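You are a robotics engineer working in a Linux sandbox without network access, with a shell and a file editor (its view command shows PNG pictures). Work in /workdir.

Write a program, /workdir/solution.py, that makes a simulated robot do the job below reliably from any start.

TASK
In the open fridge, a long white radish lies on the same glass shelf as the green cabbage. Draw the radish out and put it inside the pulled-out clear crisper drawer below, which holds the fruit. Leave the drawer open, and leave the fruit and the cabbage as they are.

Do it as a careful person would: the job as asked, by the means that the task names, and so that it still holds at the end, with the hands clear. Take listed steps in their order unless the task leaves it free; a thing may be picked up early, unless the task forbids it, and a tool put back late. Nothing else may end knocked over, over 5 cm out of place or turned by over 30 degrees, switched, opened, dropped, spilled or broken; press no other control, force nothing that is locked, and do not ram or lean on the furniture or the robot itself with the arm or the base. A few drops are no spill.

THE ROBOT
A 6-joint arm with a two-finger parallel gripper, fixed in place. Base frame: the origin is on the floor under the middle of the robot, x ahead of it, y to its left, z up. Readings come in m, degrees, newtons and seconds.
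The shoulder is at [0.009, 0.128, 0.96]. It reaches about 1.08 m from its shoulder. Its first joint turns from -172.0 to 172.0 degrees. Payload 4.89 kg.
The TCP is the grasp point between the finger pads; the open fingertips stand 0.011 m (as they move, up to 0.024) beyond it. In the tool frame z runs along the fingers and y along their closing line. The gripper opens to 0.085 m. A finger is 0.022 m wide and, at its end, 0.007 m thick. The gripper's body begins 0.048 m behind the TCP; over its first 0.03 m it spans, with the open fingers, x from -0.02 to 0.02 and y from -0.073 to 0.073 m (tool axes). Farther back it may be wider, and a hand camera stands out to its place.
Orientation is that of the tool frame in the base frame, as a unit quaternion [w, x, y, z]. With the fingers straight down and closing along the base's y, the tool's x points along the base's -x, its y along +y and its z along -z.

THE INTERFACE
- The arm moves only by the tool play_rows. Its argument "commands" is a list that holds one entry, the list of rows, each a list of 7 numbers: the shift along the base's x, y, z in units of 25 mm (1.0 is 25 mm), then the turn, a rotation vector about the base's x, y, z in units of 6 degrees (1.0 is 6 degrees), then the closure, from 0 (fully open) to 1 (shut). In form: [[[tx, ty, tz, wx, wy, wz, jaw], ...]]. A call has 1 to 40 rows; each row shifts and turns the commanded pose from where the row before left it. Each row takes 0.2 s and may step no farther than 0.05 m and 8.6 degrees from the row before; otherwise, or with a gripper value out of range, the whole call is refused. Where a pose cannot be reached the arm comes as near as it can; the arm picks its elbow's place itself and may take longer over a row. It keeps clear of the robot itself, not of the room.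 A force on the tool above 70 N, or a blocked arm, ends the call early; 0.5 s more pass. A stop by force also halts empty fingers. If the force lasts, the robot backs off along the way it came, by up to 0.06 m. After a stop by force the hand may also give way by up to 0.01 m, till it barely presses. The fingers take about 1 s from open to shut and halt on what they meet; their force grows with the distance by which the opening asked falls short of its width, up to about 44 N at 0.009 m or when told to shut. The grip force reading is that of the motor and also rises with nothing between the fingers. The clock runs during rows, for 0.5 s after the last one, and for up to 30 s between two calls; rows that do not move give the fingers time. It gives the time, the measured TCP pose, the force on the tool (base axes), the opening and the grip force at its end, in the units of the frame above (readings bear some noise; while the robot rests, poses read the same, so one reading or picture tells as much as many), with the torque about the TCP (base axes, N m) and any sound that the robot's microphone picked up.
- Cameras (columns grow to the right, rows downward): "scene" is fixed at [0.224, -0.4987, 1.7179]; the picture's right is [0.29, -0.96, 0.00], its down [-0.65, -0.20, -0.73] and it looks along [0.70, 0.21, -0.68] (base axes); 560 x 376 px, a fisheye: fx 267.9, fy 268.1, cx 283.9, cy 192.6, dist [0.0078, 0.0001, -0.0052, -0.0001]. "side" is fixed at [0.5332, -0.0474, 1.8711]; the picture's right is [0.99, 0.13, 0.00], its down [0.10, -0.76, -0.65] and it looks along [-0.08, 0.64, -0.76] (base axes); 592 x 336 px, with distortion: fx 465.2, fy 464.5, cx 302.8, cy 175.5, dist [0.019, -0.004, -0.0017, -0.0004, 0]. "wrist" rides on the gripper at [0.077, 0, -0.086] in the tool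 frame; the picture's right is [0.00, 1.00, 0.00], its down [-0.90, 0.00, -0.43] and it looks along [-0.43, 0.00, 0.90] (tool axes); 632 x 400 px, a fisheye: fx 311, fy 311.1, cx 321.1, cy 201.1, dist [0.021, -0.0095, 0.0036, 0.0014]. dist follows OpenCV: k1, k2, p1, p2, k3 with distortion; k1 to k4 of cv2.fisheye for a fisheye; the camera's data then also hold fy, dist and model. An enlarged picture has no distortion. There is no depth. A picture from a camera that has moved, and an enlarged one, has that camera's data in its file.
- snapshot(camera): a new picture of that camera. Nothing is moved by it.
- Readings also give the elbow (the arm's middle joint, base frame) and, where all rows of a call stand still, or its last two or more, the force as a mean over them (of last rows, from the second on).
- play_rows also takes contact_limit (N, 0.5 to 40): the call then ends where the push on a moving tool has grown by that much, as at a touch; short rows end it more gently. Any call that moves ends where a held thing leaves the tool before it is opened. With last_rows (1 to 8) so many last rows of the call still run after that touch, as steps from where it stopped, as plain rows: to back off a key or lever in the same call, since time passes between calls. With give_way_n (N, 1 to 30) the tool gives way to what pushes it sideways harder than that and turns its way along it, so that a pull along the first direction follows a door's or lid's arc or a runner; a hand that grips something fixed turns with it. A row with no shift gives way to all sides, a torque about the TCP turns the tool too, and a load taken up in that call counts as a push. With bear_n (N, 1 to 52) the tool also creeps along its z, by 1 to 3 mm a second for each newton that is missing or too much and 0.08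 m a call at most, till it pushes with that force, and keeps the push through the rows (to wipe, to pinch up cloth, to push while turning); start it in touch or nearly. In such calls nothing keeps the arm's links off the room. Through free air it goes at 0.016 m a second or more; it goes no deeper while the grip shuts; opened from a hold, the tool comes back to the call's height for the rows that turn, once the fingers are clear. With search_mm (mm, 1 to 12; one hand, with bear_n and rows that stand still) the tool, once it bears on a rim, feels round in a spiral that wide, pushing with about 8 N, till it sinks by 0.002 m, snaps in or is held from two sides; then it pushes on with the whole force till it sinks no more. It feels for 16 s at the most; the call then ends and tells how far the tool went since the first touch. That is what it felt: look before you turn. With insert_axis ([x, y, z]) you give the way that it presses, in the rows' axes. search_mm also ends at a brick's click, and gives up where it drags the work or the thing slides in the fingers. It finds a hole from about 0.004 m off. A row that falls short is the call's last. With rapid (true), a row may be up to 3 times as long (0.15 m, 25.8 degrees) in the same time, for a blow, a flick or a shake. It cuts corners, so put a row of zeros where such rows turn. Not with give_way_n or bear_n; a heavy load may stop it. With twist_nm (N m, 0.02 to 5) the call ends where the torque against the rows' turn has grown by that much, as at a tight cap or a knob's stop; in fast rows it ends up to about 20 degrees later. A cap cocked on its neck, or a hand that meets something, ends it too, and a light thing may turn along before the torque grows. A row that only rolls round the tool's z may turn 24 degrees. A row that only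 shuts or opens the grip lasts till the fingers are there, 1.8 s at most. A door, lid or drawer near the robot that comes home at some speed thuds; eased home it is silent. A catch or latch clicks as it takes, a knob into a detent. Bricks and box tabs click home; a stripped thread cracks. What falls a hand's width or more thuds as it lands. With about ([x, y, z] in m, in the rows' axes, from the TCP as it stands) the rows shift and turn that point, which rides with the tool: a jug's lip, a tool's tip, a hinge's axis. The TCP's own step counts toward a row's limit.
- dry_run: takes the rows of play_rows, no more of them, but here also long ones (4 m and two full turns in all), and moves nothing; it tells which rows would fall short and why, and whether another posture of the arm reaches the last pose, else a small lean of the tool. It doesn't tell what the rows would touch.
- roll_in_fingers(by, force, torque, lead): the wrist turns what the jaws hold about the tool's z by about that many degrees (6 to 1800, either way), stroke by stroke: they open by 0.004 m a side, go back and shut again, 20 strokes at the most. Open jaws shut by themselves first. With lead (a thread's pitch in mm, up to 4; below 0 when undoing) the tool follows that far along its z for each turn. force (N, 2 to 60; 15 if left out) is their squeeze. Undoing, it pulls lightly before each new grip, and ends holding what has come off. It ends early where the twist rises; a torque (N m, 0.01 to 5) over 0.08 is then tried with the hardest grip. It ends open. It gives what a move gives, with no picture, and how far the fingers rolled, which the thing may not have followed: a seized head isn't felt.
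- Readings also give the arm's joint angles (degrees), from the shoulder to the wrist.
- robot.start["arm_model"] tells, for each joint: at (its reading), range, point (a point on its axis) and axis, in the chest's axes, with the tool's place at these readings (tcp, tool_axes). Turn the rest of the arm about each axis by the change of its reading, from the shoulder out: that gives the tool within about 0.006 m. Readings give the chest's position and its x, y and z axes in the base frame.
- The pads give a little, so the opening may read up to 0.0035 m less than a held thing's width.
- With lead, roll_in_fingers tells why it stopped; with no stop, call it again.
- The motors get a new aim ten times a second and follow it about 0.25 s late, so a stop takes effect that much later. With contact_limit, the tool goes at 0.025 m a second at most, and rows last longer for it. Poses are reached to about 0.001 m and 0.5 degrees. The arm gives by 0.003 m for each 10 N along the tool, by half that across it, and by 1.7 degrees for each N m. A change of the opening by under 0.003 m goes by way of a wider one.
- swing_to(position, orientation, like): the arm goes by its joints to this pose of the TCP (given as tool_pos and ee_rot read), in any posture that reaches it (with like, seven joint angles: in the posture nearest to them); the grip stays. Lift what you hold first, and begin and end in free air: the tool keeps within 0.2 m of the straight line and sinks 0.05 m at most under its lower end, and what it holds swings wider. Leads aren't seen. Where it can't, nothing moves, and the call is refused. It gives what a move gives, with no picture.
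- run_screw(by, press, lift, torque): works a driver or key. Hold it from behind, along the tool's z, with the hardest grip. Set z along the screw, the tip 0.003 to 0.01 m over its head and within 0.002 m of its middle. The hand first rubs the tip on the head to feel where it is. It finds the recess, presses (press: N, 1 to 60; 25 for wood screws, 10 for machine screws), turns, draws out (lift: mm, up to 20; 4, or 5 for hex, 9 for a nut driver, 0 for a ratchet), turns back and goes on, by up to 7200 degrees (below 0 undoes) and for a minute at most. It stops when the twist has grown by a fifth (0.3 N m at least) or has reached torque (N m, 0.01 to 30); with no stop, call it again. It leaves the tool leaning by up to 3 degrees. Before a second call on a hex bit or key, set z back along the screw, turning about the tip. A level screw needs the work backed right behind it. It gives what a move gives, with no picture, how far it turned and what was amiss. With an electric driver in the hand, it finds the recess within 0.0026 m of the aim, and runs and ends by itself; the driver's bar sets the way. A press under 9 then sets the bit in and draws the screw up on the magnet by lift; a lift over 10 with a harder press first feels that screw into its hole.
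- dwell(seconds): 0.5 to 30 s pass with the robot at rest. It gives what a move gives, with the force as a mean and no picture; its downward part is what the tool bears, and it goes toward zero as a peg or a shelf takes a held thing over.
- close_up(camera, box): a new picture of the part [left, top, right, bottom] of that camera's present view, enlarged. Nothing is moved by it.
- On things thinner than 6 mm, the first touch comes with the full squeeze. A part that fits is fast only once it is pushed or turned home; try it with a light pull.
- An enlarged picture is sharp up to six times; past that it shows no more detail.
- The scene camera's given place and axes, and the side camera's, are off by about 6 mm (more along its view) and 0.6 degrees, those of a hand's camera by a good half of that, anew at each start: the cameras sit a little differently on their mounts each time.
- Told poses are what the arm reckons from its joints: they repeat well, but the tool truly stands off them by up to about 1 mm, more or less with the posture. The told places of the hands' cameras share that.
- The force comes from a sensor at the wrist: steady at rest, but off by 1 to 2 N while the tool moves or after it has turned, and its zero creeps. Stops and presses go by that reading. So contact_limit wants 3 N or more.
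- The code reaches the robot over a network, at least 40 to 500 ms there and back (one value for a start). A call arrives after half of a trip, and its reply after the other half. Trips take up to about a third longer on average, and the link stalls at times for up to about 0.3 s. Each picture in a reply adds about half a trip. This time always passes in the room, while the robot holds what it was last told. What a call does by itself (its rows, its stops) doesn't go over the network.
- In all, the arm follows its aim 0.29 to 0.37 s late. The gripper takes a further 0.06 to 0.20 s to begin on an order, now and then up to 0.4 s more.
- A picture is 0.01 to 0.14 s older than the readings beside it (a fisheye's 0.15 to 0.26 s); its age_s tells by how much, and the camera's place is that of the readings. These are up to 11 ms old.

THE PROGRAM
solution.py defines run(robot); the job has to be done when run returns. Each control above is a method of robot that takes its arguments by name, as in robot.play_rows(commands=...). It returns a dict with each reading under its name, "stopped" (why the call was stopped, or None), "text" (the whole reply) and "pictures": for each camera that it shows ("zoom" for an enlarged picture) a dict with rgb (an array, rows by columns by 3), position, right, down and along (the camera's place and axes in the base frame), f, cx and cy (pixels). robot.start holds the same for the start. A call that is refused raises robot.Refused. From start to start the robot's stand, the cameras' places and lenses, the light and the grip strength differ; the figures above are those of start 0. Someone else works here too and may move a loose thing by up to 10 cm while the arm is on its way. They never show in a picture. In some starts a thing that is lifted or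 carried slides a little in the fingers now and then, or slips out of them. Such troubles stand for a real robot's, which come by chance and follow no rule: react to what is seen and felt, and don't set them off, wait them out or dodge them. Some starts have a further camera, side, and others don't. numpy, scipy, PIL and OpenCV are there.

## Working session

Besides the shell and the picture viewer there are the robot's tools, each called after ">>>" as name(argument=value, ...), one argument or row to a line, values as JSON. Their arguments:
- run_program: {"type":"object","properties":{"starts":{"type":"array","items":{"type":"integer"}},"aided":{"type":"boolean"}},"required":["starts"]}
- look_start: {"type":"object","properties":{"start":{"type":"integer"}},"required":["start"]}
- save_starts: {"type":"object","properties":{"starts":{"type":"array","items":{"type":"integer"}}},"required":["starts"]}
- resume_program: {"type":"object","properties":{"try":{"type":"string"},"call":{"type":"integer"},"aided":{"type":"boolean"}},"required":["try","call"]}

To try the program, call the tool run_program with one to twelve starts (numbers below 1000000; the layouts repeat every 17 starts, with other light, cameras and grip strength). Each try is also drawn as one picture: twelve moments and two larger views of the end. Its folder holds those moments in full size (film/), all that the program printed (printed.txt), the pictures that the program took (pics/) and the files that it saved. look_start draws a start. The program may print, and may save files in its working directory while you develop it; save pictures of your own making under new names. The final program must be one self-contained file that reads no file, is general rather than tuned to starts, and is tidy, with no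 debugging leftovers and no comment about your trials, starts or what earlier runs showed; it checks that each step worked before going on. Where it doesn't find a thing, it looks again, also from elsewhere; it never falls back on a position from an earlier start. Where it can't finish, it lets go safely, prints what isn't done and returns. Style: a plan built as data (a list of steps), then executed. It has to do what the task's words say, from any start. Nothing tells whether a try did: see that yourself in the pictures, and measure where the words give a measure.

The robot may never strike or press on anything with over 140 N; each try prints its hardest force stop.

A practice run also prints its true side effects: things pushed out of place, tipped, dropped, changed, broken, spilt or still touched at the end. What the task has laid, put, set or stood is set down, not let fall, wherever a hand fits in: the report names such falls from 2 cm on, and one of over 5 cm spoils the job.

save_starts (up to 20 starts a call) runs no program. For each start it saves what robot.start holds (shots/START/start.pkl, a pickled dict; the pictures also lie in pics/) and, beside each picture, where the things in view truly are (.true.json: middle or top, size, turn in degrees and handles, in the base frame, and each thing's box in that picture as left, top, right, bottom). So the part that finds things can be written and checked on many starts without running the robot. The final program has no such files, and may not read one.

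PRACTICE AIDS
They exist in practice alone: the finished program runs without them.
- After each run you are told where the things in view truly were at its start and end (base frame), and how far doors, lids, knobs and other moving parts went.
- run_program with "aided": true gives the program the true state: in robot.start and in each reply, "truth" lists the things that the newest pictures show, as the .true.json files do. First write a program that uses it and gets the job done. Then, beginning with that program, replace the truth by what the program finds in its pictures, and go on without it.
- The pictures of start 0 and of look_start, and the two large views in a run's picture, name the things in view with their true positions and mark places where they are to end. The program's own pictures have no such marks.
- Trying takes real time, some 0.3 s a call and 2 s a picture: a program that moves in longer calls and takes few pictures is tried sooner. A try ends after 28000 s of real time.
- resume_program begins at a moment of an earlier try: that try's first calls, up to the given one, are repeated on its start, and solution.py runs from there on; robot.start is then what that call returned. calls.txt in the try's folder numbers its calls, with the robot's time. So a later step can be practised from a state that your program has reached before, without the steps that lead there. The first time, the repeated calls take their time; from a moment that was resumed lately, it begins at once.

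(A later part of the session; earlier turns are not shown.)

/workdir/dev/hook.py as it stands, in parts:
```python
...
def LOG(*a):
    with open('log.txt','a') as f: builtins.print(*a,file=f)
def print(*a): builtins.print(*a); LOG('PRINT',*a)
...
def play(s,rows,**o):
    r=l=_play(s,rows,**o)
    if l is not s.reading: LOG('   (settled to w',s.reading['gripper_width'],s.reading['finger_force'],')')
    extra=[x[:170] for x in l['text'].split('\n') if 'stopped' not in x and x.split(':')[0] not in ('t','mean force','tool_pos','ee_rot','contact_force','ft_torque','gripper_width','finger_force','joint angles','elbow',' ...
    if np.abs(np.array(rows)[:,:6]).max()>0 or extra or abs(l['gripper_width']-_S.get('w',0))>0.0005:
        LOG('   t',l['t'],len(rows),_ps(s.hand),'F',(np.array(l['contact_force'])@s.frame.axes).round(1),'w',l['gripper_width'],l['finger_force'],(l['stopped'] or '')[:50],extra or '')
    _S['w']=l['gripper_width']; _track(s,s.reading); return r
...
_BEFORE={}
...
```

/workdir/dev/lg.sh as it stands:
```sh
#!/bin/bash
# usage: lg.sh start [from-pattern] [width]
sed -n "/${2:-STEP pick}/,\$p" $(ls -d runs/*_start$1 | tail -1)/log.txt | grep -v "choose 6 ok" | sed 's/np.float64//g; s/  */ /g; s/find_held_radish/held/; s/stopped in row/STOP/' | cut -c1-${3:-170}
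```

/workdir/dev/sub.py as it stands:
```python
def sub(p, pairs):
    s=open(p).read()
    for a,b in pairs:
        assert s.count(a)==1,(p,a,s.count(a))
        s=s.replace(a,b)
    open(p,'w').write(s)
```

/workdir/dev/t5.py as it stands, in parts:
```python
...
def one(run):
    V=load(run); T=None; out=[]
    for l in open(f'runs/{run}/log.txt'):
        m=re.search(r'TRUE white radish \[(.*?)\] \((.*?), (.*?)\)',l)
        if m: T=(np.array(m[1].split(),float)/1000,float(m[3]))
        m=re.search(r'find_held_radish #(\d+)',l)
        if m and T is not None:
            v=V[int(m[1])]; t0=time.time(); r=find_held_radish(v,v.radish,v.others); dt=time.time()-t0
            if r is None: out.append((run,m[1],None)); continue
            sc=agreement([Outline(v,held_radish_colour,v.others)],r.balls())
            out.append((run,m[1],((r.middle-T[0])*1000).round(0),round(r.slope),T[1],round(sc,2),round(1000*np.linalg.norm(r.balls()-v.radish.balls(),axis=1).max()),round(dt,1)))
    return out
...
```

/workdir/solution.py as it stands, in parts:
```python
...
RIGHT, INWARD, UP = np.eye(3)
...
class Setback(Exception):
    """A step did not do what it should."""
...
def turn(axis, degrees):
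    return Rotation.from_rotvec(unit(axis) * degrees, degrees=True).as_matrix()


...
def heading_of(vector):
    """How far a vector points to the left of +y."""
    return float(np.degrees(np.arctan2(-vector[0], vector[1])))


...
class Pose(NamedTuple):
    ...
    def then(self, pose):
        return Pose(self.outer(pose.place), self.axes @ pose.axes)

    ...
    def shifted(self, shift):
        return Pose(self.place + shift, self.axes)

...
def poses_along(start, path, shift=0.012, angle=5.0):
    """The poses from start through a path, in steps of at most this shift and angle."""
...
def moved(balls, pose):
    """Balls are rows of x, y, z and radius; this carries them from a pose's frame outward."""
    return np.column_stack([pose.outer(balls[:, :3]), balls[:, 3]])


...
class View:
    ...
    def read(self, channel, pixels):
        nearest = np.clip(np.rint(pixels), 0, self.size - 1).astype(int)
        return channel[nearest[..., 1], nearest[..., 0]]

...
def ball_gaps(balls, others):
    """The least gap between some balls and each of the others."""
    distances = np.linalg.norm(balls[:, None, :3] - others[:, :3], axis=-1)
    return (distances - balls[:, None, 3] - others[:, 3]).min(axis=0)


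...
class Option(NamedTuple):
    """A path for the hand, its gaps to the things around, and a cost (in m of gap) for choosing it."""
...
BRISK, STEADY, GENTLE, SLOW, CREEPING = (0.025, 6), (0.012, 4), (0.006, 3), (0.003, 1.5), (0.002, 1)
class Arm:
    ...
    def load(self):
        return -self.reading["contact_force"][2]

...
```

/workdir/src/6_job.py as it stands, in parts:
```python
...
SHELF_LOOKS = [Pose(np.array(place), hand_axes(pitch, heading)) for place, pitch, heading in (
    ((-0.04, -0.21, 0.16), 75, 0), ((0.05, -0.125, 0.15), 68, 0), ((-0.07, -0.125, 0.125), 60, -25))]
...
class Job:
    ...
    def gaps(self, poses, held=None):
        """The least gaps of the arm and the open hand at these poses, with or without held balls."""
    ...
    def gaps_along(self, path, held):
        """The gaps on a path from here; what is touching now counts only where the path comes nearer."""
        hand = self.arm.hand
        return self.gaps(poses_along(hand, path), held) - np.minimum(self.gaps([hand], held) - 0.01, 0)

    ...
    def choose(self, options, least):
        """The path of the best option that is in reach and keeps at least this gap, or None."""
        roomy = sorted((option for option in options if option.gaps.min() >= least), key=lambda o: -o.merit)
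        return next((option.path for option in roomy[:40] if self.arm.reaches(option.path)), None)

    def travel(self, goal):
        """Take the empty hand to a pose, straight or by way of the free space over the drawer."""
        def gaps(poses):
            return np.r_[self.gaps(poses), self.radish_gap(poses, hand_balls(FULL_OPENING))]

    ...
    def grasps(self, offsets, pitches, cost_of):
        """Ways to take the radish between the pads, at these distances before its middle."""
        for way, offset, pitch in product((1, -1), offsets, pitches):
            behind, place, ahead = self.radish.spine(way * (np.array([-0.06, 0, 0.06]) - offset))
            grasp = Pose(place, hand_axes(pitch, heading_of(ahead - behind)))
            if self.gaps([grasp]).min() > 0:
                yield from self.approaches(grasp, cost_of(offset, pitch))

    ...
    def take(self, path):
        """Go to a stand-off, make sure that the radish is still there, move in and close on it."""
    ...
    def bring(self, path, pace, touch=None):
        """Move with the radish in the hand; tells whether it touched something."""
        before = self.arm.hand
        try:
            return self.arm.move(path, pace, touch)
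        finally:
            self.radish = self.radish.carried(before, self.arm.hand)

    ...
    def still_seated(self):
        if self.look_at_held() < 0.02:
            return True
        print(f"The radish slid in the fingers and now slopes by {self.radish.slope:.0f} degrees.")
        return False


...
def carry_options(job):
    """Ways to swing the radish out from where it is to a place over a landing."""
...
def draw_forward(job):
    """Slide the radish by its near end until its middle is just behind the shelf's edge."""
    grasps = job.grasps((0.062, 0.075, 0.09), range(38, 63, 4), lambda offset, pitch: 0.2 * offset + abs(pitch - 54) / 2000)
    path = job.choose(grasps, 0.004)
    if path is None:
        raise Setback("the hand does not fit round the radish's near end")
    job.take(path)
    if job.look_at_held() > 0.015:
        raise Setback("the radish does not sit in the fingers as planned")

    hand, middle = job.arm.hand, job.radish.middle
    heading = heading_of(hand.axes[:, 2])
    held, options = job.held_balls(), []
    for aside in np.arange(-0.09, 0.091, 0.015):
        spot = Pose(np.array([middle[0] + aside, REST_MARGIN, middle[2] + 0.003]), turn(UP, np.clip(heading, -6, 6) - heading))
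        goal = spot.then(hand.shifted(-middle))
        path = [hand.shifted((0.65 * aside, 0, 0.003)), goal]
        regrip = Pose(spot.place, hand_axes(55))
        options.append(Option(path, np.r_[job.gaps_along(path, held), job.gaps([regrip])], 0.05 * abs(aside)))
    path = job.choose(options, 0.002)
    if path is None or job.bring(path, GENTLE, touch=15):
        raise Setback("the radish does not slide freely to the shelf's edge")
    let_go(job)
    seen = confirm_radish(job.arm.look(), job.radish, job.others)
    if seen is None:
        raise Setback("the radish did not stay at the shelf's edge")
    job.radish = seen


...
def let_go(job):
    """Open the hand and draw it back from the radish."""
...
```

>>> run_program(
  starts=[24,26,28,29,30,34],
  aided=true,
)

```text
start 24: the program ran to its end; ended at 113 s after 87 calls; force stops 0; side effects: none; picture: runs/015_start24/film.png
truly, at the start (base frame, m): white radish middle [0.691, 0.546, 1.198], turned -138.0 degrees; crisper top [0.532, 0.461, 0.989], turned -45.0 degrees; upper right door bin middle [0.539, 0.007, 1.507], turned 72.0 degrees; lower right door bin middle [0.539, 0.007, 1.302], turned 72.0 degrees; right fridge door middle [0.621, 0.01, 1.337], turned to 117.0 degrees (shut 0.0, open 125.0)
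truly, at the end (base frame, m): white radish middle [0.541, 0.459, 1.026], turned 139.0 degrees; crisper top [0.532, 0.461, 0.989], turned -45.0 degrees; crisper drawer middle [0.49, 0.42, 1.049], slid to 0.25 (shut 0.0, open 0.25); orange middle [0.453, 0.376, 1.026], turned 27.0 degrees; apple middle [0.4, 0.424, 1.021], turned -25.0 degrees; orange middle [0.502, 0.323, 1.024], turned 95.0 degrees; orange middle [0.327, 0.496, 1.023], turned -45.0 degrees; leaf scrap middle [0.447, 0.502, 0.982], turned -45.0 degrees; orange middle [0.559, 0.277, 1.023], turned 165.0 degrees; glass shelf middle [0.711, 0.641, 1.367], turned -45.0 degrees; cabbage middle [0.79, 0.48, 1.245], turned -45.0 degrees; leaf scrap middle [0.605, 0.418, 0.982], turned -45.0 degrees; glass shelf middle [0.711, 0.641, 1.495], turned -45.0 degrees; left fridge door middle [0.072, 0.578, 1.336], turned to 128.0 degrees (shut 0.0, open 130.0); glass shelf middle [0.721, 0.65, 1.159], turned -45.0 degrees; upper left door bin middle [0.054, 0.498, 1.432], turned -173.0 degrees
truly, parts that move: right fridge door turns from 0 (shut) to 125 (open) degrees: 117 at the start, 117 to 117 on the way, 117 at the end; left fridge door turns from 0 (shut) to 130 (open) degrees: 128 at the start, 128 to 128 on the way, 128 at the end; crisper drawer slides from 0 (shut) to 250 (open) mm: 250 at the start, 250 to 250 on the way, 250 at the end; upper freezer drawer slides from 0 (shut) to 360 (open) mm: 0 at the start, 0 to 0 on the way, 0 at the end
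Done: the radish lies in the open crisper drawer.

start 26: the program ran to its end; ended at 126 s after 87 calls; force stops 0; side effects: none; picture: runs/015_start26/film.png
truly, at the start (base frame, m): white radish middle [0.62, 0.546, 1.198], turned -138.0 degrees; crisper top [0.461, 0.461, 0.989], turned -45.0 degrees; lower right door bin middle [0.468, 0.007, 1.302], turned 72.0 degrees; upper right door bin middle [0.468, 0.007, 1.507], turned 72.0 degrees; right fridge door middle [0.55, 0.01, 1.337], turned to 117.0 degrees (shut 0.0, open 125.0); orange middle [0.431, 0.323, 1.024], turned 95.0 degrees; orange middle [0.382, 0.376, 1.026], turned 27.0 degrees; crisper drawer middle [0.419, 0.419, 1.049], slid to 0.25 (shut 0.0, open 0.25); orange middle [0.489, 0.277, 1.023], turned 165.0 degrees; apple middle [0.33, 0.424, 1.021], turned -25.0 degrees; orange middle [0.257, 0.496, 1.023], turned -45.0 degrees; upper left door bin middle [-0.017, 0.498, 1.432], turned -173.0 degrees
truly, at the end (base frame, m): white radish middle [0.469, 0.453, 1.026], turned 139.0 degrees; crisper top [0.461, 0.461, 0.989], turned -45.0 degrees; crisper drawer middle [0.419, 0.42, 1.049], slid to 0.25 (shut 0.0, open 0.25); orange middle [0.382, 0.376, 1.026], turned 27.0 degrees; apple middle [0.33, 0.424, 1.021], turned -25.0 degrees; orange middle [0.431, 0.323, 1.024], turned 95.0 degrees; orange middle [0.257, 0.496, 1.023], turned -45.0 degrees; orange middle [0.489, 0.277, 1.023], turned 165.0 degrees; glass shelf middle [0.64, 0.641, 1.367], turned -45.0 degrees; cabbage middle [0.719, 0.48, 1.245], turned -45.0 degrees; leaf crumb middle [0.487, 0.5, 0.982], turned -45.0 degrees; leaf scrap middle [0.535, 0.418, 0.982], turned -45.0 degrees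; glass shelf middle [0.641, 0.641, 1.495], turned -45.0 degrees; left fridge door middle [0.001, 0.578, 1.336], turned to 128.0 degrees (shut 0.0, open 130.0); glass shelf middle [0.65, 0.65, 1.159], turned -45.0 degrees; upper left door bin middle [-0.017, 0.498, 1.432], turned -173.0 degrees
truly, parts that move: right fridge door turns from 0 (shut) to 125 (open) degrees: 117 at the start, 117 to 117 on the way, 117 at the end; crisper drawer slides from 0 (shut) to 250 (open) mm: 250 at the start, 250 to 250 on the way, 250 at the end; left fridge door turns from 0 (shut) to 130 (open) degrees: 128 at the start, 128 to 128 on the way, 128 at the end; upper freezer drawer slides from 0 (shut) to 360 (open) mm: 0 at the start, 0 to 0 on the way, 0 at the end
Done: the radish lies in the open crisper drawer.

start 28: the program ran to its end; ended at 113 s after 87 calls; force stops 0; side effects: none; picture: runs/015_start28/film.png
truly, at the start (base frame, m): white radish middle [0.549, 0.546, 1.198], turned -138.0 degrees; crisper top [0.39, 0.461, 0.989], turned -45.0 degrees; lower right door bin middle [0.397, 0.007, 1.302], turned 72.0 degrees; right fridge door middle [0.479, 0.01, 1.337], turned to 117.0 degrees (shut 0.0, open 125.0); upper right door bin middle [0.397, 0.007, 1.507], turned 72.0 degrees; orange middle [0.418, 0.277, 1.023], turned 165.0 degrees; orange middle [0.36, 0.323, 1.024], turned 95.0 degrees; orange middle [0.311, 0.376, 1.026], turned 27.0 degrees; crisper drawer middle [0.348, 0.419, 1.049], slid to 0.25 (shut 0.0, open 0.25); apple middle [0.259, 0.424, 1.021], turned -25.0 degrees; leaf scrap middle [0.401, 0.416, 0.982], turned -45.0 degrees; cabbage middle [0.648, 0.48, 1.245], turned -45.0 degrees
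truly, at the end (base frame, m): white radish middle [0.387, 0.453, 1.026], turned 139.0 degrees; crisper top [0.39, 0.461, 0.989], turned -45.0 degrees; crisper drawer middle [0.348, 0.419, 1.049], slid to 0.25 (shut 0.0, open 0.25); orange middle [0.311, 0.376, 1.026], turned 27.0 degrees; apple middle [0.259, 0.424, 1.021], turned -25.0 degrees; orange middle [0.36, 0.323, 1.024], turned 95.0 degrees; orange middle [0.186, 0.496, 1.023], turned -45.0 degrees; leaf scrap middle [0.306, 0.502, 0.982], turned -45.0 degrees; orange middle [0.418, 0.277, 1.023], turned 165.0 degrees; leaf scrap middle [0.401, 0.416, 0.982], turned -45.0 degrees; glass shelf middle [0.569, 0.641, 1.367], turned -45.0 degrees; cabbage middle [0.648, 0.48, 1.245], turned -45.0 degrees; leaf crumb middle [0.416, 0.5, 0.982], turned -45.0 degrees; leaf scrap middle [0.464, 0.418, 0.982], turned -45.0 degrees; glass shelf middle [0.57, 0.641, 1.495], turned -45.0 degrees; left fridge door middle [-0.07, 0.578, 1.336], turned to 128.0 degrees (shut 0.0, open 130.0)
truly, parts that move: right fridge door turns from 0 (shut) to 125 (open) degrees: 117 at the start, 117 to 117 on the way, 117 at the end; crisper drawer slides from 0 (shut) to 250 (open) mm: 250 at the start, 250 to 250 on the way, 250 at the end; left fridge door turns from 0 (shut) to 130 (open) degrees: 128 at the start, 128 to 128 on the way, 128 at the end; upper freezer drawer slides from 0 (shut) to 360 (open) mm: 0 at the start, 0 to 0 on the way, 0 at the end
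Done: the radish lies in the open crisper drawer.

start 29: the program ran to its end; ended at 112 s after 87 calls; force stops 0; side effects: none; picture: runs/015_start29/film.png
truly, at the start (base frame, m): white radish middle [0.585, 0.581, 1.198], turned -138.0 degrees; crisper top [0.426, 0.496, 0.989], turned -45.0 degrees; lower right door bin middle [0.433, 0.042, 1.302], turned 72.0 degrees; orange middle [0.453, 0.312, 1.023], turned 165.0 degrees; orange middle [0.396, 0.358, 1.024], turned 95.0 degrees; right fridge door middle [0.515, 0.045, 1.337], turned to 117.0 degrees (shut 0.0, open 125.0); orange middle [0.347, 0.411, 1.026], turned 27.0 degrees; crisper drawer middle [0.384, 0.455, 1.049], slid to 0.25 (shut 0.0, open 0.25); apple middle [0.294, 0.459, 1.021], turned -25.0 degrees; upper right door bin middle [0.433, 0.042, 1.507], turned 72.0 degrees; leaf scrap middle [0.436, 0.451, 0.982], turned -45.0 degrees; leaf scrap middle [0.499, 0.453, 0.982], turned -45.0 degrees; orange middle [0.222, 0.531, 1.023], turned -45.0 degrees; leaf scrap middle [0.341, 0.537, 0.982], turned -45.0 degrees; leaf crumb middle [0.452, 0.535, 0.982], turned -45.0 degrees; cabbage middle [0.684, 0.515, 1.245], turned -45.0 degrees
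truly, at the end (base frame, m): white radish middle [0.428, 0.489, 1.026], turned 139.0 degrees; crisper top [0.426, 0.496, 0.989], turned -45.0 degrees; crisper drawer middle [0.384, 0.455, 1.049], slid to 0.25 (shut 0.0, open 0.25); orange middle [0.347, 0.411, 1.026], turned 27.0 degrees; apple middle [0.294, 0.459, 1.021], turned -25.0 degrees; orange middle [0.396, 0.358, 1.024], turned 95.0 degrees; orange middle [0.222, 0.531, 1.023], turned -45.0 degrees; orange middle [0.453, 0.312, 1.023], turned 165.0 degrees; glass shelf middle [0.605, 0.676, 1.367], turned -45.0 degrees; cabbage middle [0.684, 0.515, 1.245], turned -45.0 degrees; leaf scrap middle [0.499, 0.453, 0.982], turned -45.0 degrees; glass shelf middle [0.606, 0.676, 1.495], turned -45.0 degrees; left fridge door middle [-0.034, 0.613, 1.336], turned to 128.0 degrees (shut 0.0, open 130.0); upper left door bin middle [-0.052, 0.534, 1.432], turned -173.0 degrees; glass shelf middle [0.615, 0.686, 1.159], turned -45.0 degrees; lower right door bin middle [0.433, 0.042, 1.302], turned 72.0 degrees
truly, parts that move: right fridge door turns from 0 (shut) to 125 (open) degrees: 117 at the start, 117 to 117 on the way, 117 at the end; crisper drawer slides from 0 (shut) to 250 (open) mm: 250 at the start, 250 to 250 on the way, 250 at the end; left fridge door turns from 0 (shut) to 130 (open) degrees: 128 at the start, 128 to 128 on the way, 128 at the end; upper freezer drawer slides from 0 (shut) to 360 (open) mm: 0 at the start, 0 to 0 on the way, 0 at the end
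Done: the radish lies in the open crisper drawer.

start 30: the program ran to its end; ended at 136 s after 87 calls; force stops 0; side effects: none; picture: runs/015_start30/film.png
truly, at the start (base frame, m): white radish middle [0.62, 0.546, 1.198], turned -138.0 degrees; crisper top [0.461, 0.461, 0.989], turned -45.0 degrees; lower right door bin middle [0.468, 0.007, 1.302], turned 72.0 degrees; upper right door bin middle [0.468, 0.007, 1.507], turned 72.0 degrees; right fridge door middle [0.55, 0.01, 1.337], turned to 117.0 degrees (shut 0.0, open 125.0); orange middle [0.489, 0.277, 1.023], turned 165.0 degrees; orange middle [0.431, 0.323, 1.024], turned 95.0 degrees; orange middle [0.382, 0.376, 1.026], turned 27.0 degrees; crisper drawer middle [0.419, 0.419, 1.049], slid to 0.25 (shut 0.0, open 0.25)
truly, at the end (base frame, m): white radish middle [0.466, 0.455, 1.026], turned 139.0 degrees; crisper top [0.461, 0.461, 0.989], turned -45.0 degrees; crisper drawer middle [0.419, 0.42, 1.049], slid to 0.25 (shut 0.0, open 0.25); orange middle [0.382, 0.376, 1.026], turned 27.0 degrees; apple middle [0.33, 0.424, 1.021], turned -25.0 degrees; orange middle [0.431, 0.323, 1.024], turned 95.0 degrees; orange middle [0.257, 0.496, 1.023], turned -45.0 degrees; orange middle [0.489, 0.277, 1.023], turned 165.0 degrees; glass shelf middle [0.64, 0.641, 1.367], turned -45.0 degrees; cabbage middle [0.719, 0.48, 1.245], turned -45.0 degrees; leaf scrap middle [0.535, 0.418, 0.982], turned -45.0 degrees; glass shelf middle [0.641, 0.641, 1.495], turned -45.0 degrees; left fridge door middle [0.001, 0.578, 1.336], turned to 128.0 degrees (shut 0.0, open 130.0); glass shelf middle [0.65, 0.65, 1.159], turned -45.0 degrees; upper left door bin middle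 [-0.017, 0.498, 1.432], turned -173.0 degrees; thermostat dial middle [0.596, 0.592, 1.63], turned to -22.5 degrees (shut -112.0, open 112.0)
truly, parts that move: right fridge door turns from 0 (shut) to 125 (open) degrees: 117 at the start, 117 to 117 on the way, 117 at the end; crisper drawer slides from 0 (shut) to 250 (open) mm: 250 at the start, 250 to 250 on the way, 250 at the end; left fridge door turns from 0 (shut) to 130 (open) degrees: 128 at the start, 128 to 128 on the way, 128 at the end; thermostat dial turns from -112 (shut) to 112 (open) degrees: -22.5 at the start, -22.5 to -22.5 on the way, -22.5 at the end; upper freezer drawer slides from 0 (shut) to 360 (open) mm: 0 at the start, 0 to 0 on the way, 0 at the end
Done: the radish lies in the open crisper drawer.

start 34: the program ran to its end; ended at 113 s after 87 calls; force stops 0; side effects: none; picture: runs/015_start34/film.png
truly, at the start (base frame, m): white radish middle [0.726, 0.581, 1.198], turned -138.0 degrees; crisper top [0.567, 0.497, 0.989], turned -45.0 degrees; lower right door bin middle [0.574, 0.042, 1.302], turned 72.0 degrees; upper right door bin middle [0.574, 0.042, 1.507], turned 72.0 degrees; right fridge door middle [0.656, 0.045, 1.337], turned to 117.0 degrees (shut 0.0, open 125.0)
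truly, at the end (base frame, m): white radish middle [0.574, 0.486, 1.026], turned 139.0 degrees; crisper top [0.567, 0.497, 0.989], turned -45.0 degrees; crisper drawer middle [0.525, 0.455, 1.049], slid to 0.25 (shut 0.0, open 0.25); orange middle [0.488, 0.412, 1.026], turned 27.0 degrees; apple middle [0.436, 0.459, 1.021], turned -25.0 degrees; orange middle [0.537, 0.358, 1.024], turned 95.0 degrees; orange middle [0.363, 0.531, 1.023], turned -45.0 degrees; leaf scrap middle [0.482, 0.537, 0.982], turned -45.0 degrees; orange middle [0.595, 0.313, 1.023], turned 165.0 degrees; glass shelf middle [0.746, 0.676, 1.367], turned -45.0 degrees; cabbage middle [0.825, 0.516, 1.245], turned -45.0 degrees; leaf scrap middle [0.641, 0.453, 0.982], turned -45.0 degrees; glass shelf middle [0.747, 0.677, 1.495], turned -45.0 degrees; left fridge door middle [0.107, 0.613, 1.336], turned to 128.0 degrees (shut 0.0, open 130.0); glass shelf middle [0.756, 0.686, 1.159], turned -45.0 degrees; upper left door bin middle [0.089, 0.534, 1.432], turned -173.0 degrees
truly, parts that move: right fridge door turns from 0 (shut) to 125 (open) degrees: 117 at the start, 117 to 117 on the way, 117 at the end; left fridge door turns from 0 (shut) to 130 (open) degrees: 128 at the start, 128 to 128 on the way, 128 at the end; crisper drawer slides from 0 (shut) to 250 (open) mm: 250 at the start, 250 to 250 on the way, 250 at the end; upper freezer drawer slides from 0 (shut) to 360 (open) mm: 0 at the start, 0 to 0 on the way, 0 at the end
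Done: the radish lies in the open crisper drawer.
```

```bash
cd /workdir && dev/lg.sh 24 "STEP draw" 140 | grep -v "confirm" ; for s in 26 28 29 30 34; do echo == $s; dev/lg.sh $s "STEP pick" 120 | grep "TRUE\|settled" | tr -d '\n' | sed 's/TRUE white radish//g'; echo; done; grep -c "leant\|hardest\|blocked\|out of reach\|stops so" runs/015*/log.txt
```

```text
STEP draw the radish to the shelf's edge
 choose 63 ok (33, 1, (9.1), ['[ 41. -79. 97.] p54 h-1', '[ 42. -32. 32.] p54 h-1']) 0.2
 t 36.4 5 [ 41. -78. 96.] p54 h-1 F [ 0.8 0.6 -2.9] w 0.0852 0.1 
 t 42.2 14 [ 43. -32. 32.] p54 h-1 F [-0.4 -0.2 -0.2] w 0.0852 0.1 
 t 44.3 1 [ 43. -32. 32.] p54 h-1 F [-0.5 -0.4 0. ] w 0.064 24.0 
 held #7 mid [52. 59. 34.] head -5 slope 1 hf 172 0.91
 choose 13 ok (13, 4, (6.7), ['[ 33. -32. 35.] p54 h-1', '[ 28. -75. 35.] p54 h-1']) 0.0
 t 48.3 10 [ 28. -74. 34.] p54 h-1 F [ 0.4 2.7 -3. ] w 0.064 23.9 
 TRUE white radish [38. 19. 37.] (-138.0, 1)
 t 49.8 1 [ 28. -75. 34.] p54 h-1 F [ 0.3 -0. -0.2] w 0.0852 0.1 
 choose 3 ok (43, 1, (36.4), ['[ 27. -122. 99.] p54 h-1']) 0.0
 t 53.8 14 [ 27. -122. 99.] p54 h-1 F [0.8 0.1 0.2] w 0.0852 0.1 
STEP pick the radish up
 choose 30 ok (15, 22, (4.5), ['[ 25. -82. 84.] p59 h-6', '[34. 5. 35.] p59 h-6']) 0.1
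 t 56.2 2 [ 24. -82. 84.] p59 h-6 F [0. 0.3 0.7] w 0.0852 0.0 
 t 62.0 17 [34. 8. 35.] p59 h-6 F [0.1 0.1 0.9] w 0.0852 0.1 
 t 63.8 1 [34. 7. 35.] p59 h-6 F [0. 0.6 3. ] w 0.072 23.8 
 t 65.1 3 [34. -1. 46.] p59 h-6 F [-0.1 0.5 -7.5] w 0.072 23.6 
 TRUE white radish [37. 10. 48.] (-138.0, 0)
 held #10 None None
STEP carry it over the drawer
 choose 30 ok (13, 4, (0.7), ['[24. -1. 46.] p59 h-6', '[ 1. -46. 46.] p59 h-19', '[ -26. -108. 46.] p59 h-52', '[ -8. -114. 46.] p59 h-90']
 t 70.3 6 [ 1. -45. 45.] p59 h-19 F [ 0.7 -0.3 -7.8] w 0.072 23.6 
 TRUE white radish [ 7. -35. 47.] (-150.0, 0)
 held #11 mid [ 3. -38. 43.] head -18 slope 2 hf 182 0.96
 t 75.0 9 [ -26. -106. 45.] p59 h-52 F [-0.4 -0.3 -5.9] w 0.072 23.6 
 TRUE white radish [ -16. -101. 47.] (176.0, 0)
 held #12 mid [ -21. -102. 43.] head -51 slope 1 hf 181 0.97
 t 78.7 10 [ -8. -112. 45.] p60 h-90 F [-0.1 -0.1 -5.9] w 0.072 23.9 
 TRUE white radish [ 3. -115. 46.] (138.0, 1)
 held #13 mid [ -2. -114. 42.] head -89 slope 1 hf 181 0.94
STEP lower it into the drawer
 t 82.5 9 [ -7. -110. -6.] p60 h-90 F [-0.4 -0.2 -7.6] w 0.072 23.7 
 TRUE white radish [ 4. -112. -5.] (139.0, 1)
 held #14 mid [ -1. -112. -9.] head -90 slope 1 hf 129 0.94
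 t 86.3 9 [ -6. -108. -57.] p60 h-90 F [ 0.3 0.4 -8.3] w 0.072 23.5 
 TRUE white radish [ 5. -110. -56.] (139.0, 1)
 held #15 mid [ 1. -110. -60.] head -90 slope 0 hf 77 0.95
 t 90.1 9 [ -5. -105. -109.] p60 h-90 F [-0.1 -0.4 -8.2] w 0.072 23.4 
 TRUE white radish [ 7. -107. -107.] (139.0, 1)
 held #16 None None
 t 95.1 31 [ -4. -104. -136.] p59 h-90 F [-0.5 0.4 -5.6] w 0.072 23.6 STOP 17: the force on the tool changed b 
 TRUE white radish [ 7. -106. -135.] (139.0, 0)
STEP lay it flat
 held #17 None None
 t 97.4 30 [ -4. -104. -136.] p59 h-90 F [-0.6 0.3 -5.6] w 0.072 23.3 STOP 3: the force on the tool changed by 
STEP let go of it
 t 98.7 1 [ -4. -104. -136.] p59 h-90 F [-0.1 0.1 -0.2] w 0.0852 0.1 
 choose 3 ok (16, 22, (12.1), ['[ -44. -104. -67.] p59 h-90']) 0.0
 t 102.6 14 [ -44. -104. -68.] p59 h-90 F [ 0.2 0.1 -0.1] w 0.0852 0.1 
STEP check the drawer
 t 106.7 16 [ 61. -130. 124.] p90 h0 F [-2.4 0.1 -5.9] w 0.0852 0.0 
 t 109.5 5 [ -39. -159. 124.] p88 h0 F [-1.9 0.6 -5.5] w 0.0852 0.0 
 t 111.9 3 [ -39. -209. 158.] p76 h-0 F [-1.3 0.7 -5.6] w 0.0852 0.1 
 find_radish #20 mid [ 8. -105. -135.] head -88 slope 1 hf 2 0.93
PRINT Done: the radish lies in the open crisper drawer.
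== 26
  [38. 16. 37.] (-137.0, 1)  [39. 8. 48.] (-137.0, 1)  [ 9. -34. 45.] (-150.0, 3)  [ -14. -101. 45.] (177.0, 3)  [ 5. -115. 45.] (139.0, 3)  [ 7. -114. -6.] (139.0, 3)  [ 7. -113. -56.] (139.0, 3)  [ 9. -112. -109.] (139.0, 5)  [ 9. -112. -135.] (139.0, 2)
== 28
  [35. 5. 49.] (-138.0, 0)  [ 5. -39. 48.] (-150.0, 0)  [ -15. -101. 49.] (177.0, 3)  [ 7. -116. 48.] (139.0, 6)  [ 6. -117. -2.] (139.0, 6)  [ 5. -118. -52.] (139.0, 6)  [ 4. -119. -93.] (139.0, 6)  [ 2. -120. -131.] (139.0, 4)  [ 0. -120. -136.] (139.0, 2)
== 29
  [38. 7. 51.] (-138.0, 0)  [ 8. -39. 51.] (-150.0, 0)  [ -17. -103. 52.] (176.0, 0)  [ 1. -117. 52.] (138.0, 0)  [ 2. -116. 2.] (138.0, 0)  [ 3. -116. -48.] (138.0, 0)  [ 7. -116. -96.] (139.0, 4)  [ 6. -115. -132.] (139.0, 1)  [ 6. -116. -134.] (139.0, 1)
== 30
  [38. 7. 48.] (-138.0, 1)  [ 8. -37. 49.] (-150.0, 1)  [ -15. -102. 49.] (177.0, 1)  [ 4. -116. 49.] (139.0, 1)  [ 4. -116. -1.] (139.0, 1)  [ 5. -115. -52.] (139.0, 1)  [ 6. -114. -102.] (139.0, 1)  [ 6. -114. -136.] (139.0, 1)
== 34
  [41. 16. 37.] (-137.0, 2)  [43. 6. 48.] (-137.0, 2)  [ 11. -39. 48.] (-150.0, 3)  [ -15. -105. 49.] (176.0, 3)  [ 4. -117. 48.] (139.0, 3)  [ 6. -117. -2.] (139.0, 3)  [ 7. -117. -53.] (139.0, 3)  [ 9. -116. -103.] (139.0, 3)  [ 11. -115. -135.] (139.0, 3)
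runs/015_start24/log.txt:0
runs/015_start26/log.txt:0
runs/015_start28/log.txt:0
runs/015_start29/log.txt:0
runs/015_start30/log.txt:0
runs/015_start34/log.txt:0
```

```bash
cd /workdir && python - <<'E'
import sys; sys.path.insert(0,'dev')
from sub import sub
sub('src/6_job.py',[('''        options.append(Option(path, np.r_[job.gaps_along(path, held), job.gaps([regrip])], 0.05 * abs(aside)))
''','''        gaps = np.r_[job.gaps_along(path, held), job.gaps([regrip]), ball_gaps(moved(held, goal), job.others) - 0.01]
        options.append(Option(path, gaps, 0.05 * abs(aside)))
''')])
E
cat > dev/scen.py <<'E'

# ---- scenarios
def _once(f):
    st={}
    def g(job):
        if not st: st[1]=1; f(job)
    return g
def _slip(share,brief):
    def f(job):
        path=job.choose(carry_options(job),-0.005); poses=poses_along(job.arm.hand,path,0.004,1.5)
        k=next(i for i,p in enumerate(poses) if heading_of(np.cross(p.axes[:,1],UP))<=share+0.6)
        job.bring(poses[:k+1][::-3][::-1],STEADY,touch=20); LOG('INJECT slip',share,brief)
        a=job.arm; c=1-(a.opening+0.004)/0.085
        if brief: a.play([[0,0,0.01,0,0,0,c]]*brief+[[0,0,-0.01,0,0,0,1]]*brief)
        else: a.play([[0,0,0,0,0,0,0.0]]*2); raise Setback('injected drop')
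        job.still_seated()
    _BEFORE['carry it over the drawer']=_once(f)
def _drop(share,brief):
    _slip(share,brief); f=_BEFORE['carry it over the drawer']
    def g(job):
        try: f(job)
        except Setback:
            if not brief: job.arm.closure=0.0
            raise
    _BEFORE['carry it over the drawer']=g
def _move(dx,dy,spin):
    def f(job):
        old=job.radish
        job.take(job.choose(job.grasps((0.09,),(38,42,46,50),lambda o,p:p/3000),0.004))
        h,m=job.arm.hand,job.radish.middle
        g=Pose(m+(dx,dy,0.003),turn(UP,spin)).then(h.shifted(-m))
        job.bring([h.shifted((dx*0.6,0,0.003)),g],GENTLE,touch=15); let_go(job); LOG('INJECT moved')
        job.travel(SHELF_LOOKS[2]); job.radish=old
    _BEFORE["draw the radish to the shelf's edge"]=_once(f)
_run2=run
def run(robot):
    s=_SCEN.get(round(float(robot.start['pictures']['wrist']['f']),2))
    if s: eval(s)
    _run2(robot)
E
cat > dev/build.py <<'E'
# usage: build.py start=scenario ...
import sys,glob,pickle
S={}
for a in sys.argv[1:]:
    k,v=a.split('='); S[round(float(pickle.load(open(f'shots/{k}/start.pkl','rb'))['pictures']['wrist']['f']),2)]=v
assert len(S)==len(sys.argv)-1
open('solution.py','w').write(''.join(open(f).read() for f in sorted(glob.glob('src/*.py'))+['dev/hook.py','dev/scen.py'])+f'_SCEN={S!r}\n')
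print(S)
E
python dev/build.py "35=_drop(-19,2)" "36=_drop(-19,0)" "37=_drop(-35,0)" "38=_drop(-52,0)" "39=_drop(-90,0)" "40=_move(-0.1,0,0)" && python -c "import solution"
```

```text
Traceback (most recent call last):
  File "/workdir/dev/build.py", line 6, in <module>
    assert len(S)==len(sys.argv)-1
           ^^^^^^^^^^^^^^^^^^^^^^^
AssertionError
```

>>> run_program(
  starts=[35,36,37,38,39,40],
  aided=true,
)

```text
start 35: the program ran to its end; ended at 141 s after 91 calls; force stops 0; side effects: none; picture: runs/016_start35/film.png
truly, at the start (base frame, m): white radish middle [0.691, 0.546, 1.198], turned -138.0 degrees; crisper top [0.532, 0.461, 0.989], turned -45.0 degrees; lower right door bin middle [0.539, 0.007, 1.302], turned 72.0 degrees; upper left door bin middle [0.054, 0.498, 1.432], turned -173.0 degrees; upper right door bin middle [0.539, 0.007, 1.507], turned 72.0 degrees; orange middle [0.453, 0.376, 1.026], turned 27.0 degrees; apple middle [0.4, 0.424, 1.021], turned -25.0 degrees; orange middle [0.502, 0.323, 1.024], turned 95.0 degrees; crisper drawer middle [0.49, 0.42, 1.049], slid to 0.25 (shut 0.0, open 0.25); right fridge door middle [0.621, 0.01, 1.337], turned to 117.0 degrees (shut 0.0, open 125.0); left fridge door middle [0.072, 0.578, 1.336], turned to 128.0 degrees (shut 0.0, open 130.0); orange middle [0.327, 0.496, 1.023], turned -45.0 degrees; orange middle [0.559, 0.277, 1.023], turned 165.0 degrees
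truly, at the end (base frame, m): white radish middle [0.535, 0.461, 1.026], turned 138.0 degrees; crisper top [0.532, 0.461, 0.989], turned -45.0 degrees; crisper drawer middle [0.49, 0.42, 1.049], slid to 0.25 (shut 0.0, open 0.25); orange middle [0.453, 0.376, 1.026], turned 27.0 degrees; apple middle [0.4, 0.424, 1.021], turned -25.0 degrees; orange middle [0.502, 0.323, 1.024], turned 95.0 degrees; orange middle [0.327, 0.496, 1.023], turned -45.0 degrees; orange middle [0.559, 0.277, 1.023], turned 165.0 degrees; glass shelf middle [0.711, 0.641, 1.367], turned -45.0 degrees; leaf scrap middle [0.542, 0.416, 0.982], turned -45.0 degrees; cabbage middle [0.79, 0.48, 1.245], turned -45.0 degrees; leaf scrap middle [0.605, 0.418, 0.982], turned -45.0 degrees; glass shelf middle [0.711, 0.641, 1.495], turned -45.0 degrees; left fridge door middle [0.072, 0.578, 1.336], turned to 128.0 degrees (shut 0.0, open 130.0); upper left door bin middle [0.054, 0.498, 1.432], turned -173.0 degrees; glass shelf middle [0.721, 0.65, 1.159], turned -45.0 degrees
truly, parts that move: crisper drawer slides from 0 (shut) to 250 (open) mm: 250 at the start, 250 to 250 on the way, 250 at the end; right fridge door turns from 0 (shut) to 125 (open) degrees: 117 at the start, 117 to 117 on the way, 117 at the end; left fridge door turns from 0 (shut) to 130 (open) degrees: 128 at the start, 128 to 128 on the way, 128 at the end; sealing strip turns from 0 (shut) to 90 (open) degrees: 90 at the start, 90 to 90 on the way, 90 at the end; thermostat dial turns from -112 (shut) to 112 (open) degrees: -22.5 at the start, -22.5 to -22.5 on the way, -22.5 at the end; upper freezer drawer slides from 0 (shut) to 360 (open) mm: 0 at the start, 0 to 0 on the way, 0 at the end
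Could not face the fridge: the fridge's shelves and sides do not show.
Done: the radish lies in the open crisper drawer.

start 36: the program ran to its end; ended at 107 s after 87 calls; force stops 0; side effects: none; picture: runs/016_start36/film.png
truly, at the start (base frame, m): white radish middle [0.585, 0.581, 1.198], turned -138.0 degrees; crisper top [0.425, 0.497, 0.989], turned -45.0 degrees; lower right door bin middle [0.433, 0.042, 1.302], turned 72.0 degrees; upper right door bin middle [0.433, 0.042, 1.507], turned 72.0 degrees; right fridge door middle [0.515, 0.045, 1.337], turned to 117.0 degrees (shut 0.0, open 125.0); orange middle [0.347, 0.412, 1.026], turned 27.0 degrees; orange middle [0.395, 0.358, 1.024], turned 95.0 degrees; crisper drawer middle [0.384, 0.455, 1.049], slid to 0.25 (shut 0.0, open 0.25); apple middle [0.294, 0.459, 1.021], turned -25.0 degrees; orange middle [0.453, 0.313, 1.023], turned 165.0 degrees; orange middle [0.221, 0.531, 1.023], turned -45.0 degrees; upper left door bin middle [-0.052, 0.533, 1.432], turned -173.0 degrees; left fridge door middle [-0.034, 0.613, 1.336], turned to 128.0 degrees (shut 0.0, open 130.0)
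truly, at the end (base frame, m): white radish middle [0.428, 0.485, 1.026], turned 138.0 degrees; crisper top [0.425, 0.497, 0.989], turned -45.0 degrees; crisper drawer middle [0.384, 0.455, 1.049], slid to 0.25 (shut 0.0, open 0.25); orange middle [0.347, 0.412, 1.026], turned 27.0 degrees; apple middle [0.294, 0.459, 1.021], turned -25.0 degrees; orange middle [0.395, 0.358, 1.024], turned 95.0 degrees; orange middle [0.221, 0.531, 1.023], turned -45.0 degrees; orange middle [0.453, 0.313, 1.023], turned 165.0 degrees; glass shelf middle [0.605, 0.676, 1.367], turned -45.0 degrees; cabbage middle [0.684, 0.515, 1.245], turned -45.0 degrees; leaf crumb middle [0.452, 0.535, 0.982], turned -45.0 degrees; leaf scrap middle [0.499, 0.453, 0.982], turned -45.0 degrees; left fridge door middle [-0.034, 0.613, 1.336], turned to 128.0 degrees (shut 0.0, open 130.0); glass shelf middle [0.605, 0.677, 1.495], turned -45.0 degrees; upper left door bin middle [-0.052, 0.533, 1.432], turned -173.0 degrees; glass shelf middle [0.615, 0.686, 1.159], turned -45.0 degrees
truly, parts that move: right fridge door turns from 0 (shut) to 125 (open) degrees: 117 at the start, 117 to 117 on the way, 117 at the end; crisper drawer slides from 0 (shut) to 250 (open) mm: 250 at the start, 250 to 250 on the way, 250 at the end; left fridge door turns from 0 (shut) to 130 (open) degrees: 128 at the start, 128 to 128 on the way, 128 at the end; upper freezer drawer slides from 0 (shut) to 360 (open) mm: 0 at the start, 0 to 0 on the way, 0 at the end
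Done: the radish lies in the open crisper drawer.

start 37: the program ran to its end; ended at 109 s after 87 calls; force stops 0; side effects: none; picture: runs/016_start37/film.png
truly, at the start (base frame, m): white radish middle [0.62, 0.546, 1.198], turned -138.0 degrees; crisper top [0.461, 0.461, 0.989], turned -45.0 degrees; upper left door bin middle [-0.017, 0.498, 1.432], turned -173.0 degrees; orange middle [0.382, 0.376, 1.026], turned 27.0 degrees; apple middle [0.33, 0.424, 1.021], turned -25.0 degrees; crisper drawer middle [0.419, 0.419, 1.049], slid to 0.25 (shut 0.0, open 0.25); left fridge door middle [0.001, 0.578, 1.336], turned to 128.0 degrees (shut 0.0, open 130.0); orange middle [0.431, 0.323, 1.024], turned 95.0 degrees; orange middle [0.257, 0.496, 1.023], turned -45.0 degrees; lower right door bin middle [0.468, 0.007, 1.302], turned 72.0 degrees; upper right door bin middle [0.468, 0.007, 1.507], turned 72.0 degrees; orange middle [0.489, 0.277, 1.023], turned 165.0 degrees; right fridge door middle [0.55, 0.01, 1.337], turned to 117.0 degrees (shut 0.0, open 125.0); sealing strip middle [-0.139, 0.502, 1.318], turned to 90.0 degrees (shut 0.0, open 90.0); lower left door bin middle [-0.017, 0.498, 1.077], turned -173.0 degrees; leaf scrap middle [0.471, 0.416, 0.982], turned -45.0 degrees
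truly, at the end (base frame, m): white radish middle [0.469, 0.457, 1.026], turned 139.0 degrees; crisper top [0.461, 0.461, 0.989], turned -45.0 degrees; crisper drawer middle [0.419, 0.42, 1.049], slid to 0.25 (shut 0.0, open 0.25); orange middle [0.382, 0.376, 1.026], turned 27.0 degrees; apple middle [0.33, 0.424, 1.021], turned -25.0 degrees; orange middle [0.431, 0.323, 1.024], turned 95.0 degrees; orange middle [0.257, 0.496, 1.023], turned -45.0 degrees; orange middle [0.489, 0.277, 1.023], turned 165.0 degrees; leaf scrap middle [0.471, 0.416, 0.982], turned -45.0 degrees; glass shelf middle [0.64, 0.641, 1.367], turned -45.0 degrees; cabbage middle [0.719, 0.48, 1.245], turned -45.0 degrees; leaf crumb middle [0.487, 0.5, 0.982], turned -45.0 degrees; glass shelf middle [0.641, 0.641, 1.495], turned -45.0 degrees; left fridge door middle [0.001, 0.578, 1.336], turned to 128.0 degrees (shut 0.0, open 130.0); upper left door bin middle [-0.017, 0.498, 1.432], turned -173.0 degrees; glass shelf middle [0.65, 0.65, 1.159], turned -45.0 degrees
truly, parts that move: crisper drawer slides from 0 (shut) to 250 (open) mm: 250 at the start, 250 to 250 on the way, 250 at the end; left fridge door turns from 0 (shut) to 130 (open) degrees: 128 at the start, 128 to 128 on the way, 128 at the end; right fridge door turns from 0 (shut) to 125 (open) degrees: 117 at the start, 117 to 117 on the way, 117 at the end; sealing strip turns from 0 (shut) to 90 (open) degrees: 90 at the start, 90 to 90 on the way, 90 at the end; upper freezer drawer slides from 0 (shut) to 360 (open) mm: 0 at the start, 0 to 0 on the way, 0 at the end
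Done: the radish lies in the open crisper drawer.

start 38: the program ran to its end; ended at 118 s after 87 calls; force stops 0; side effects: none; picture: runs/016_start38/film.png
truly, at the start (base frame, m): white radish middle [0.656, 0.581, 1.198], turned -138.0 degrees; crisper top [0.496, 0.497, 0.989], turned -45.0 degrees; lower right door bin middle [0.503, 0.042, 1.302], turned 72.0 degrees; upper right door bin middle [0.503, 0.042, 1.507], turned 72.0 degrees; right fridge door middle [0.585, 0.045, 1.337], turned to 117.0 degrees (shut 0.0, open 125.0); orange middle [0.524, 0.313, 1.023], turned 165.0 degrees; orange middle [0.466, 0.358, 1.024], turned 95.0 degrees
truly, at the end (base frame, m): white radish middle [0.503, 0.488, 1.026], turned 138.0 degrees; crisper top [0.496, 0.497, 0.989], turned -45.0 degrees; crisper drawer middle [0.455, 0.455, 1.049], slid to 0.25 (shut 0.0, open 0.25); orange middle [0.417, 0.412, 1.026], turned 27.0 degrees; apple middle [0.365, 0.459, 1.021], turned -25.0 degrees; orange middle [0.466, 0.358, 1.024], turned 95.0 degrees; orange middle [0.292, 0.531, 1.023], turned -45.0 degrees; orange middle [0.524, 0.313, 1.023], turned 165.0 degrees; glass shelf middle [0.675, 0.676, 1.367], turned -45.0 degrees; cabbage middle [0.754, 0.516, 1.245], turned -45.0 degrees; leaf scrap middle [0.57, 0.453, 0.982], turned -45.0 degrees; glass shelf middle [0.676, 0.677, 1.495], turned -45.0 degrees; left fridge door middle [0.036, 0.613, 1.336], turned to 128.0 degrees (shut 0.0, open 130.0); upper left door bin middle [0.018, 0.534, 1.432], turned -173.0 degrees; glass shelf middle [0.685, 0.686, 1.159], turned -45.0 degrees; lower right door bin middle [0.503, 0.042, 1.302], turned 72.0 degrees
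truly, parts that move: right fridge door turns from 0 (shut) to 125 (open) degrees: 117 at the start, 117 to 117 on the way, 117 at the end; crisper drawer slides from 0 (shut) to 250 (open) mm: 250 at the start, 250 to 250 on the way, 250 at the end; left fridge door turns from 0 (shut) to 130 (open) degrees: 128 at the start, 128 to 128 on the way, 128 at the end; upper freezer drawer slides from 0 (shut) to 360 (open) mm: 0 at the start, 0 to 0 on the way, 0 at the end
Done: the radish lies in the open crisper drawer.

start 39: the program ran to its end; ended at 106 s after 87 calls; force stops 0; side effects: none; picture: runs/016_start39/film.png
truly, at the start (base frame, m): white radish middle [0.55, 0.546, 1.198], turned -138.0 degrees; crisper top [0.39, 0.461, 0.989], turned -45.0 degrees; crisper drawer middle [0.349, 0.419, 1.049], slid to 0.25 (shut 0.0, open 0.25); orange middle [0.311, 0.376, 1.026], turned 27.0 degrees; apple middle [0.259, 0.424, 1.021], turned -25.0 degrees; orange middle [0.36, 0.323, 1.024], turned 95.0 degrees; orange middle [0.186, 0.495, 1.023], turned -45.0 degrees; orange middle [0.418, 0.277, 1.023], turned 165.0 degrees; leaf scrap middle [0.401, 0.416, 0.982], turned -45.0 degrees; leaf scrap middle [0.306, 0.502, 0.982], turned -45.0 degrees; leaf crumb middle [0.417, 0.499, 0.982], turned -45.0 degrees; leaf scrap middle [0.464, 0.418, 0.982], turned -45.0 degrees; cabbage middle [0.648, 0.48, 1.245], turned -45.0 degrees; lower right door bin middle [0.397, 0.007, 1.302], turned 72.0 degrees; glass shelf middle [0.579, 0.65, 1.159], turned -45.0 degrees; glass shelf middle [0.57, 0.64, 1.367], turned -45.0 degrees
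truly, at the end (base frame, m): white radish middle [0.39, 0.45, 1.026], turned 139.0 degrees; crisper top [0.39, 0.461, 0.989], turned -45.0 degrees; crisper drawer middle [0.349, 0.419, 1.049], slid to 0.25 (shut 0.0, open 0.25); orange middle [0.311, 0.376, 1.026], turned 27.0 degrees; apple middle [0.259, 0.424, 1.021], turned -25.0 degrees; orange middle [0.36, 0.323, 1.024], turned 95.0 degrees; orange middle [0.186, 0.495, 1.023], turned -45.0 degrees; orange middle [0.418, 0.277, 1.023], turned 165.0 degrees; leaf scrap middle [0.401, 0.416, 0.982], turned -45.0 degrees; glass shelf middle [0.57, 0.64, 1.367], turned -45.0 degrees; cabbage middle [0.648, 0.48, 1.245], turned -45.0 degrees; leaf scrap middle [0.464, 0.418, 0.982], turned -45.0 degrees; glass shelf middle [0.57, 0.641, 1.495], turned -45.0 degrees; left fridge door middle [-0.069, 0.578, 1.336], turned to 128.0 degrees (shut 0.0, open 130.0); glass shelf middle [0.579, 0.65, 1.159], turned -45.0 degrees; upper left door bin middle [-0.088, 0.498, 1.432], turned -173.0 degrees
truly, parts that move: crisper drawer slides from 0 (shut) to 250 (open) mm: 250 at the start, 250 to 250 on the way, 250 at the end; left fridge door turns from 0 (shut) to 130 (open) degrees: 128 at the start, 128 to 128 on the way, 128 at the end; thermostat dial turns from -112 (shut) to 112 (open) degrees: -22.5 at the start, -22.5 to -22.5 on the way, -22.5 at the end; upper freezer drawer slides from 0 (shut) to 360 (open) mm: 0 at the start, 0 to 0 on the way, 0 at the end; right fridge door turns from 0 (shut) to 125 (open) degrees: 117 at the start, 117 to 117 on the way, 117 at the end
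Done: the radish lies in the open crisper drawer.

start 40: the program ran to its end; ended at 112 s after 87 calls; force stops 0; side effects: none; picture: runs/016_start40/film.png
truly, at the start (base frame, m): white radish middle [0.726, 0.581, 1.198], turned -138.0 degrees; crisper top [0.567, 0.497, 0.989], turned -45.0 degrees; upper left door bin middle [0.089, 0.534, 1.432], turned -173.0 degrees; sealing strip middle [-0.033, 0.537, 1.318], turned to 90.0 degrees (shut 0.0, open 90.0); left fridge door middle [0.107, 0.613, 1.336], turned to 128.0 degrees (shut 0.0, open 130.0); lower left door bin middle [0.089, 0.534, 1.077], turned -173.0 degrees
truly, at the end (base frame, m): white radish middle [0.567, 0.492, 1.026], turned 139.0 degrees; crisper top [0.567, 0.497, 0.989], turned -45.0 degrees; crisper drawer middle [0.525, 0.455, 1.049], slid to 0.25 (shut 0.0, open 0.25); orange middle [0.488, 0.412, 1.026], turned 27.0 degrees; apple middle [0.436, 0.459, 1.021], turned -25.0 degrees; orange middle [0.537, 0.358, 1.024], turned 95.0 degrees; orange middle [0.363, 0.531, 1.023], turned -45.0 degrees; orange middle [0.595, 0.313, 1.023], turned 165.0 degrees; glass shelf middle [0.746, 0.676, 1.367], turned -45.0 degrees; cabbage middle [0.825, 0.516, 1.245], turned -45.0 degrees; leaf scrap middle [0.641, 0.453, 0.982], turned -45.0 degrees; glass shelf middle [0.747, 0.677, 1.495], turned -45.0 degrees; left fridge door middle [0.107, 0.613, 1.336], turned to 128.0 degrees (shut 0.0, open 130.0); upper left door bin middle [0.089, 0.534, 1.432], turned -173.0 degrees; glass shelf middle [0.756, 0.686, 1.159], turned -45.0 degrees; lower right door bin middle [0.574, 0.042, 1.302], turned 72.0 degrees
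truly, parts that move: sealing strip turns from 0 (shut) to 90 (open) degrees: 90 at the start, 90 to 90 on the way, 90 at the end; left fridge door turns from 0 (shut) to 130 (open) degrees: 128 at the start, 128 to 128 on the way, 128 at the end; crisper drawer slides from 0 (shut) to 250 (open) mm: 250 at the start, 250 to 250 on the way, 250 at the end; right fridge door turns from 0 (shut) to 125 (open) degrees: 117 at the start, 117 to 117 on the way, 117 at the end; upper freezer drawer slides from 0 (shut) to 360 (open) mm: 0 at the start, 0 to 0 on the way, 0 at the end
Done: the radish lies in the open crisper drawer.
```

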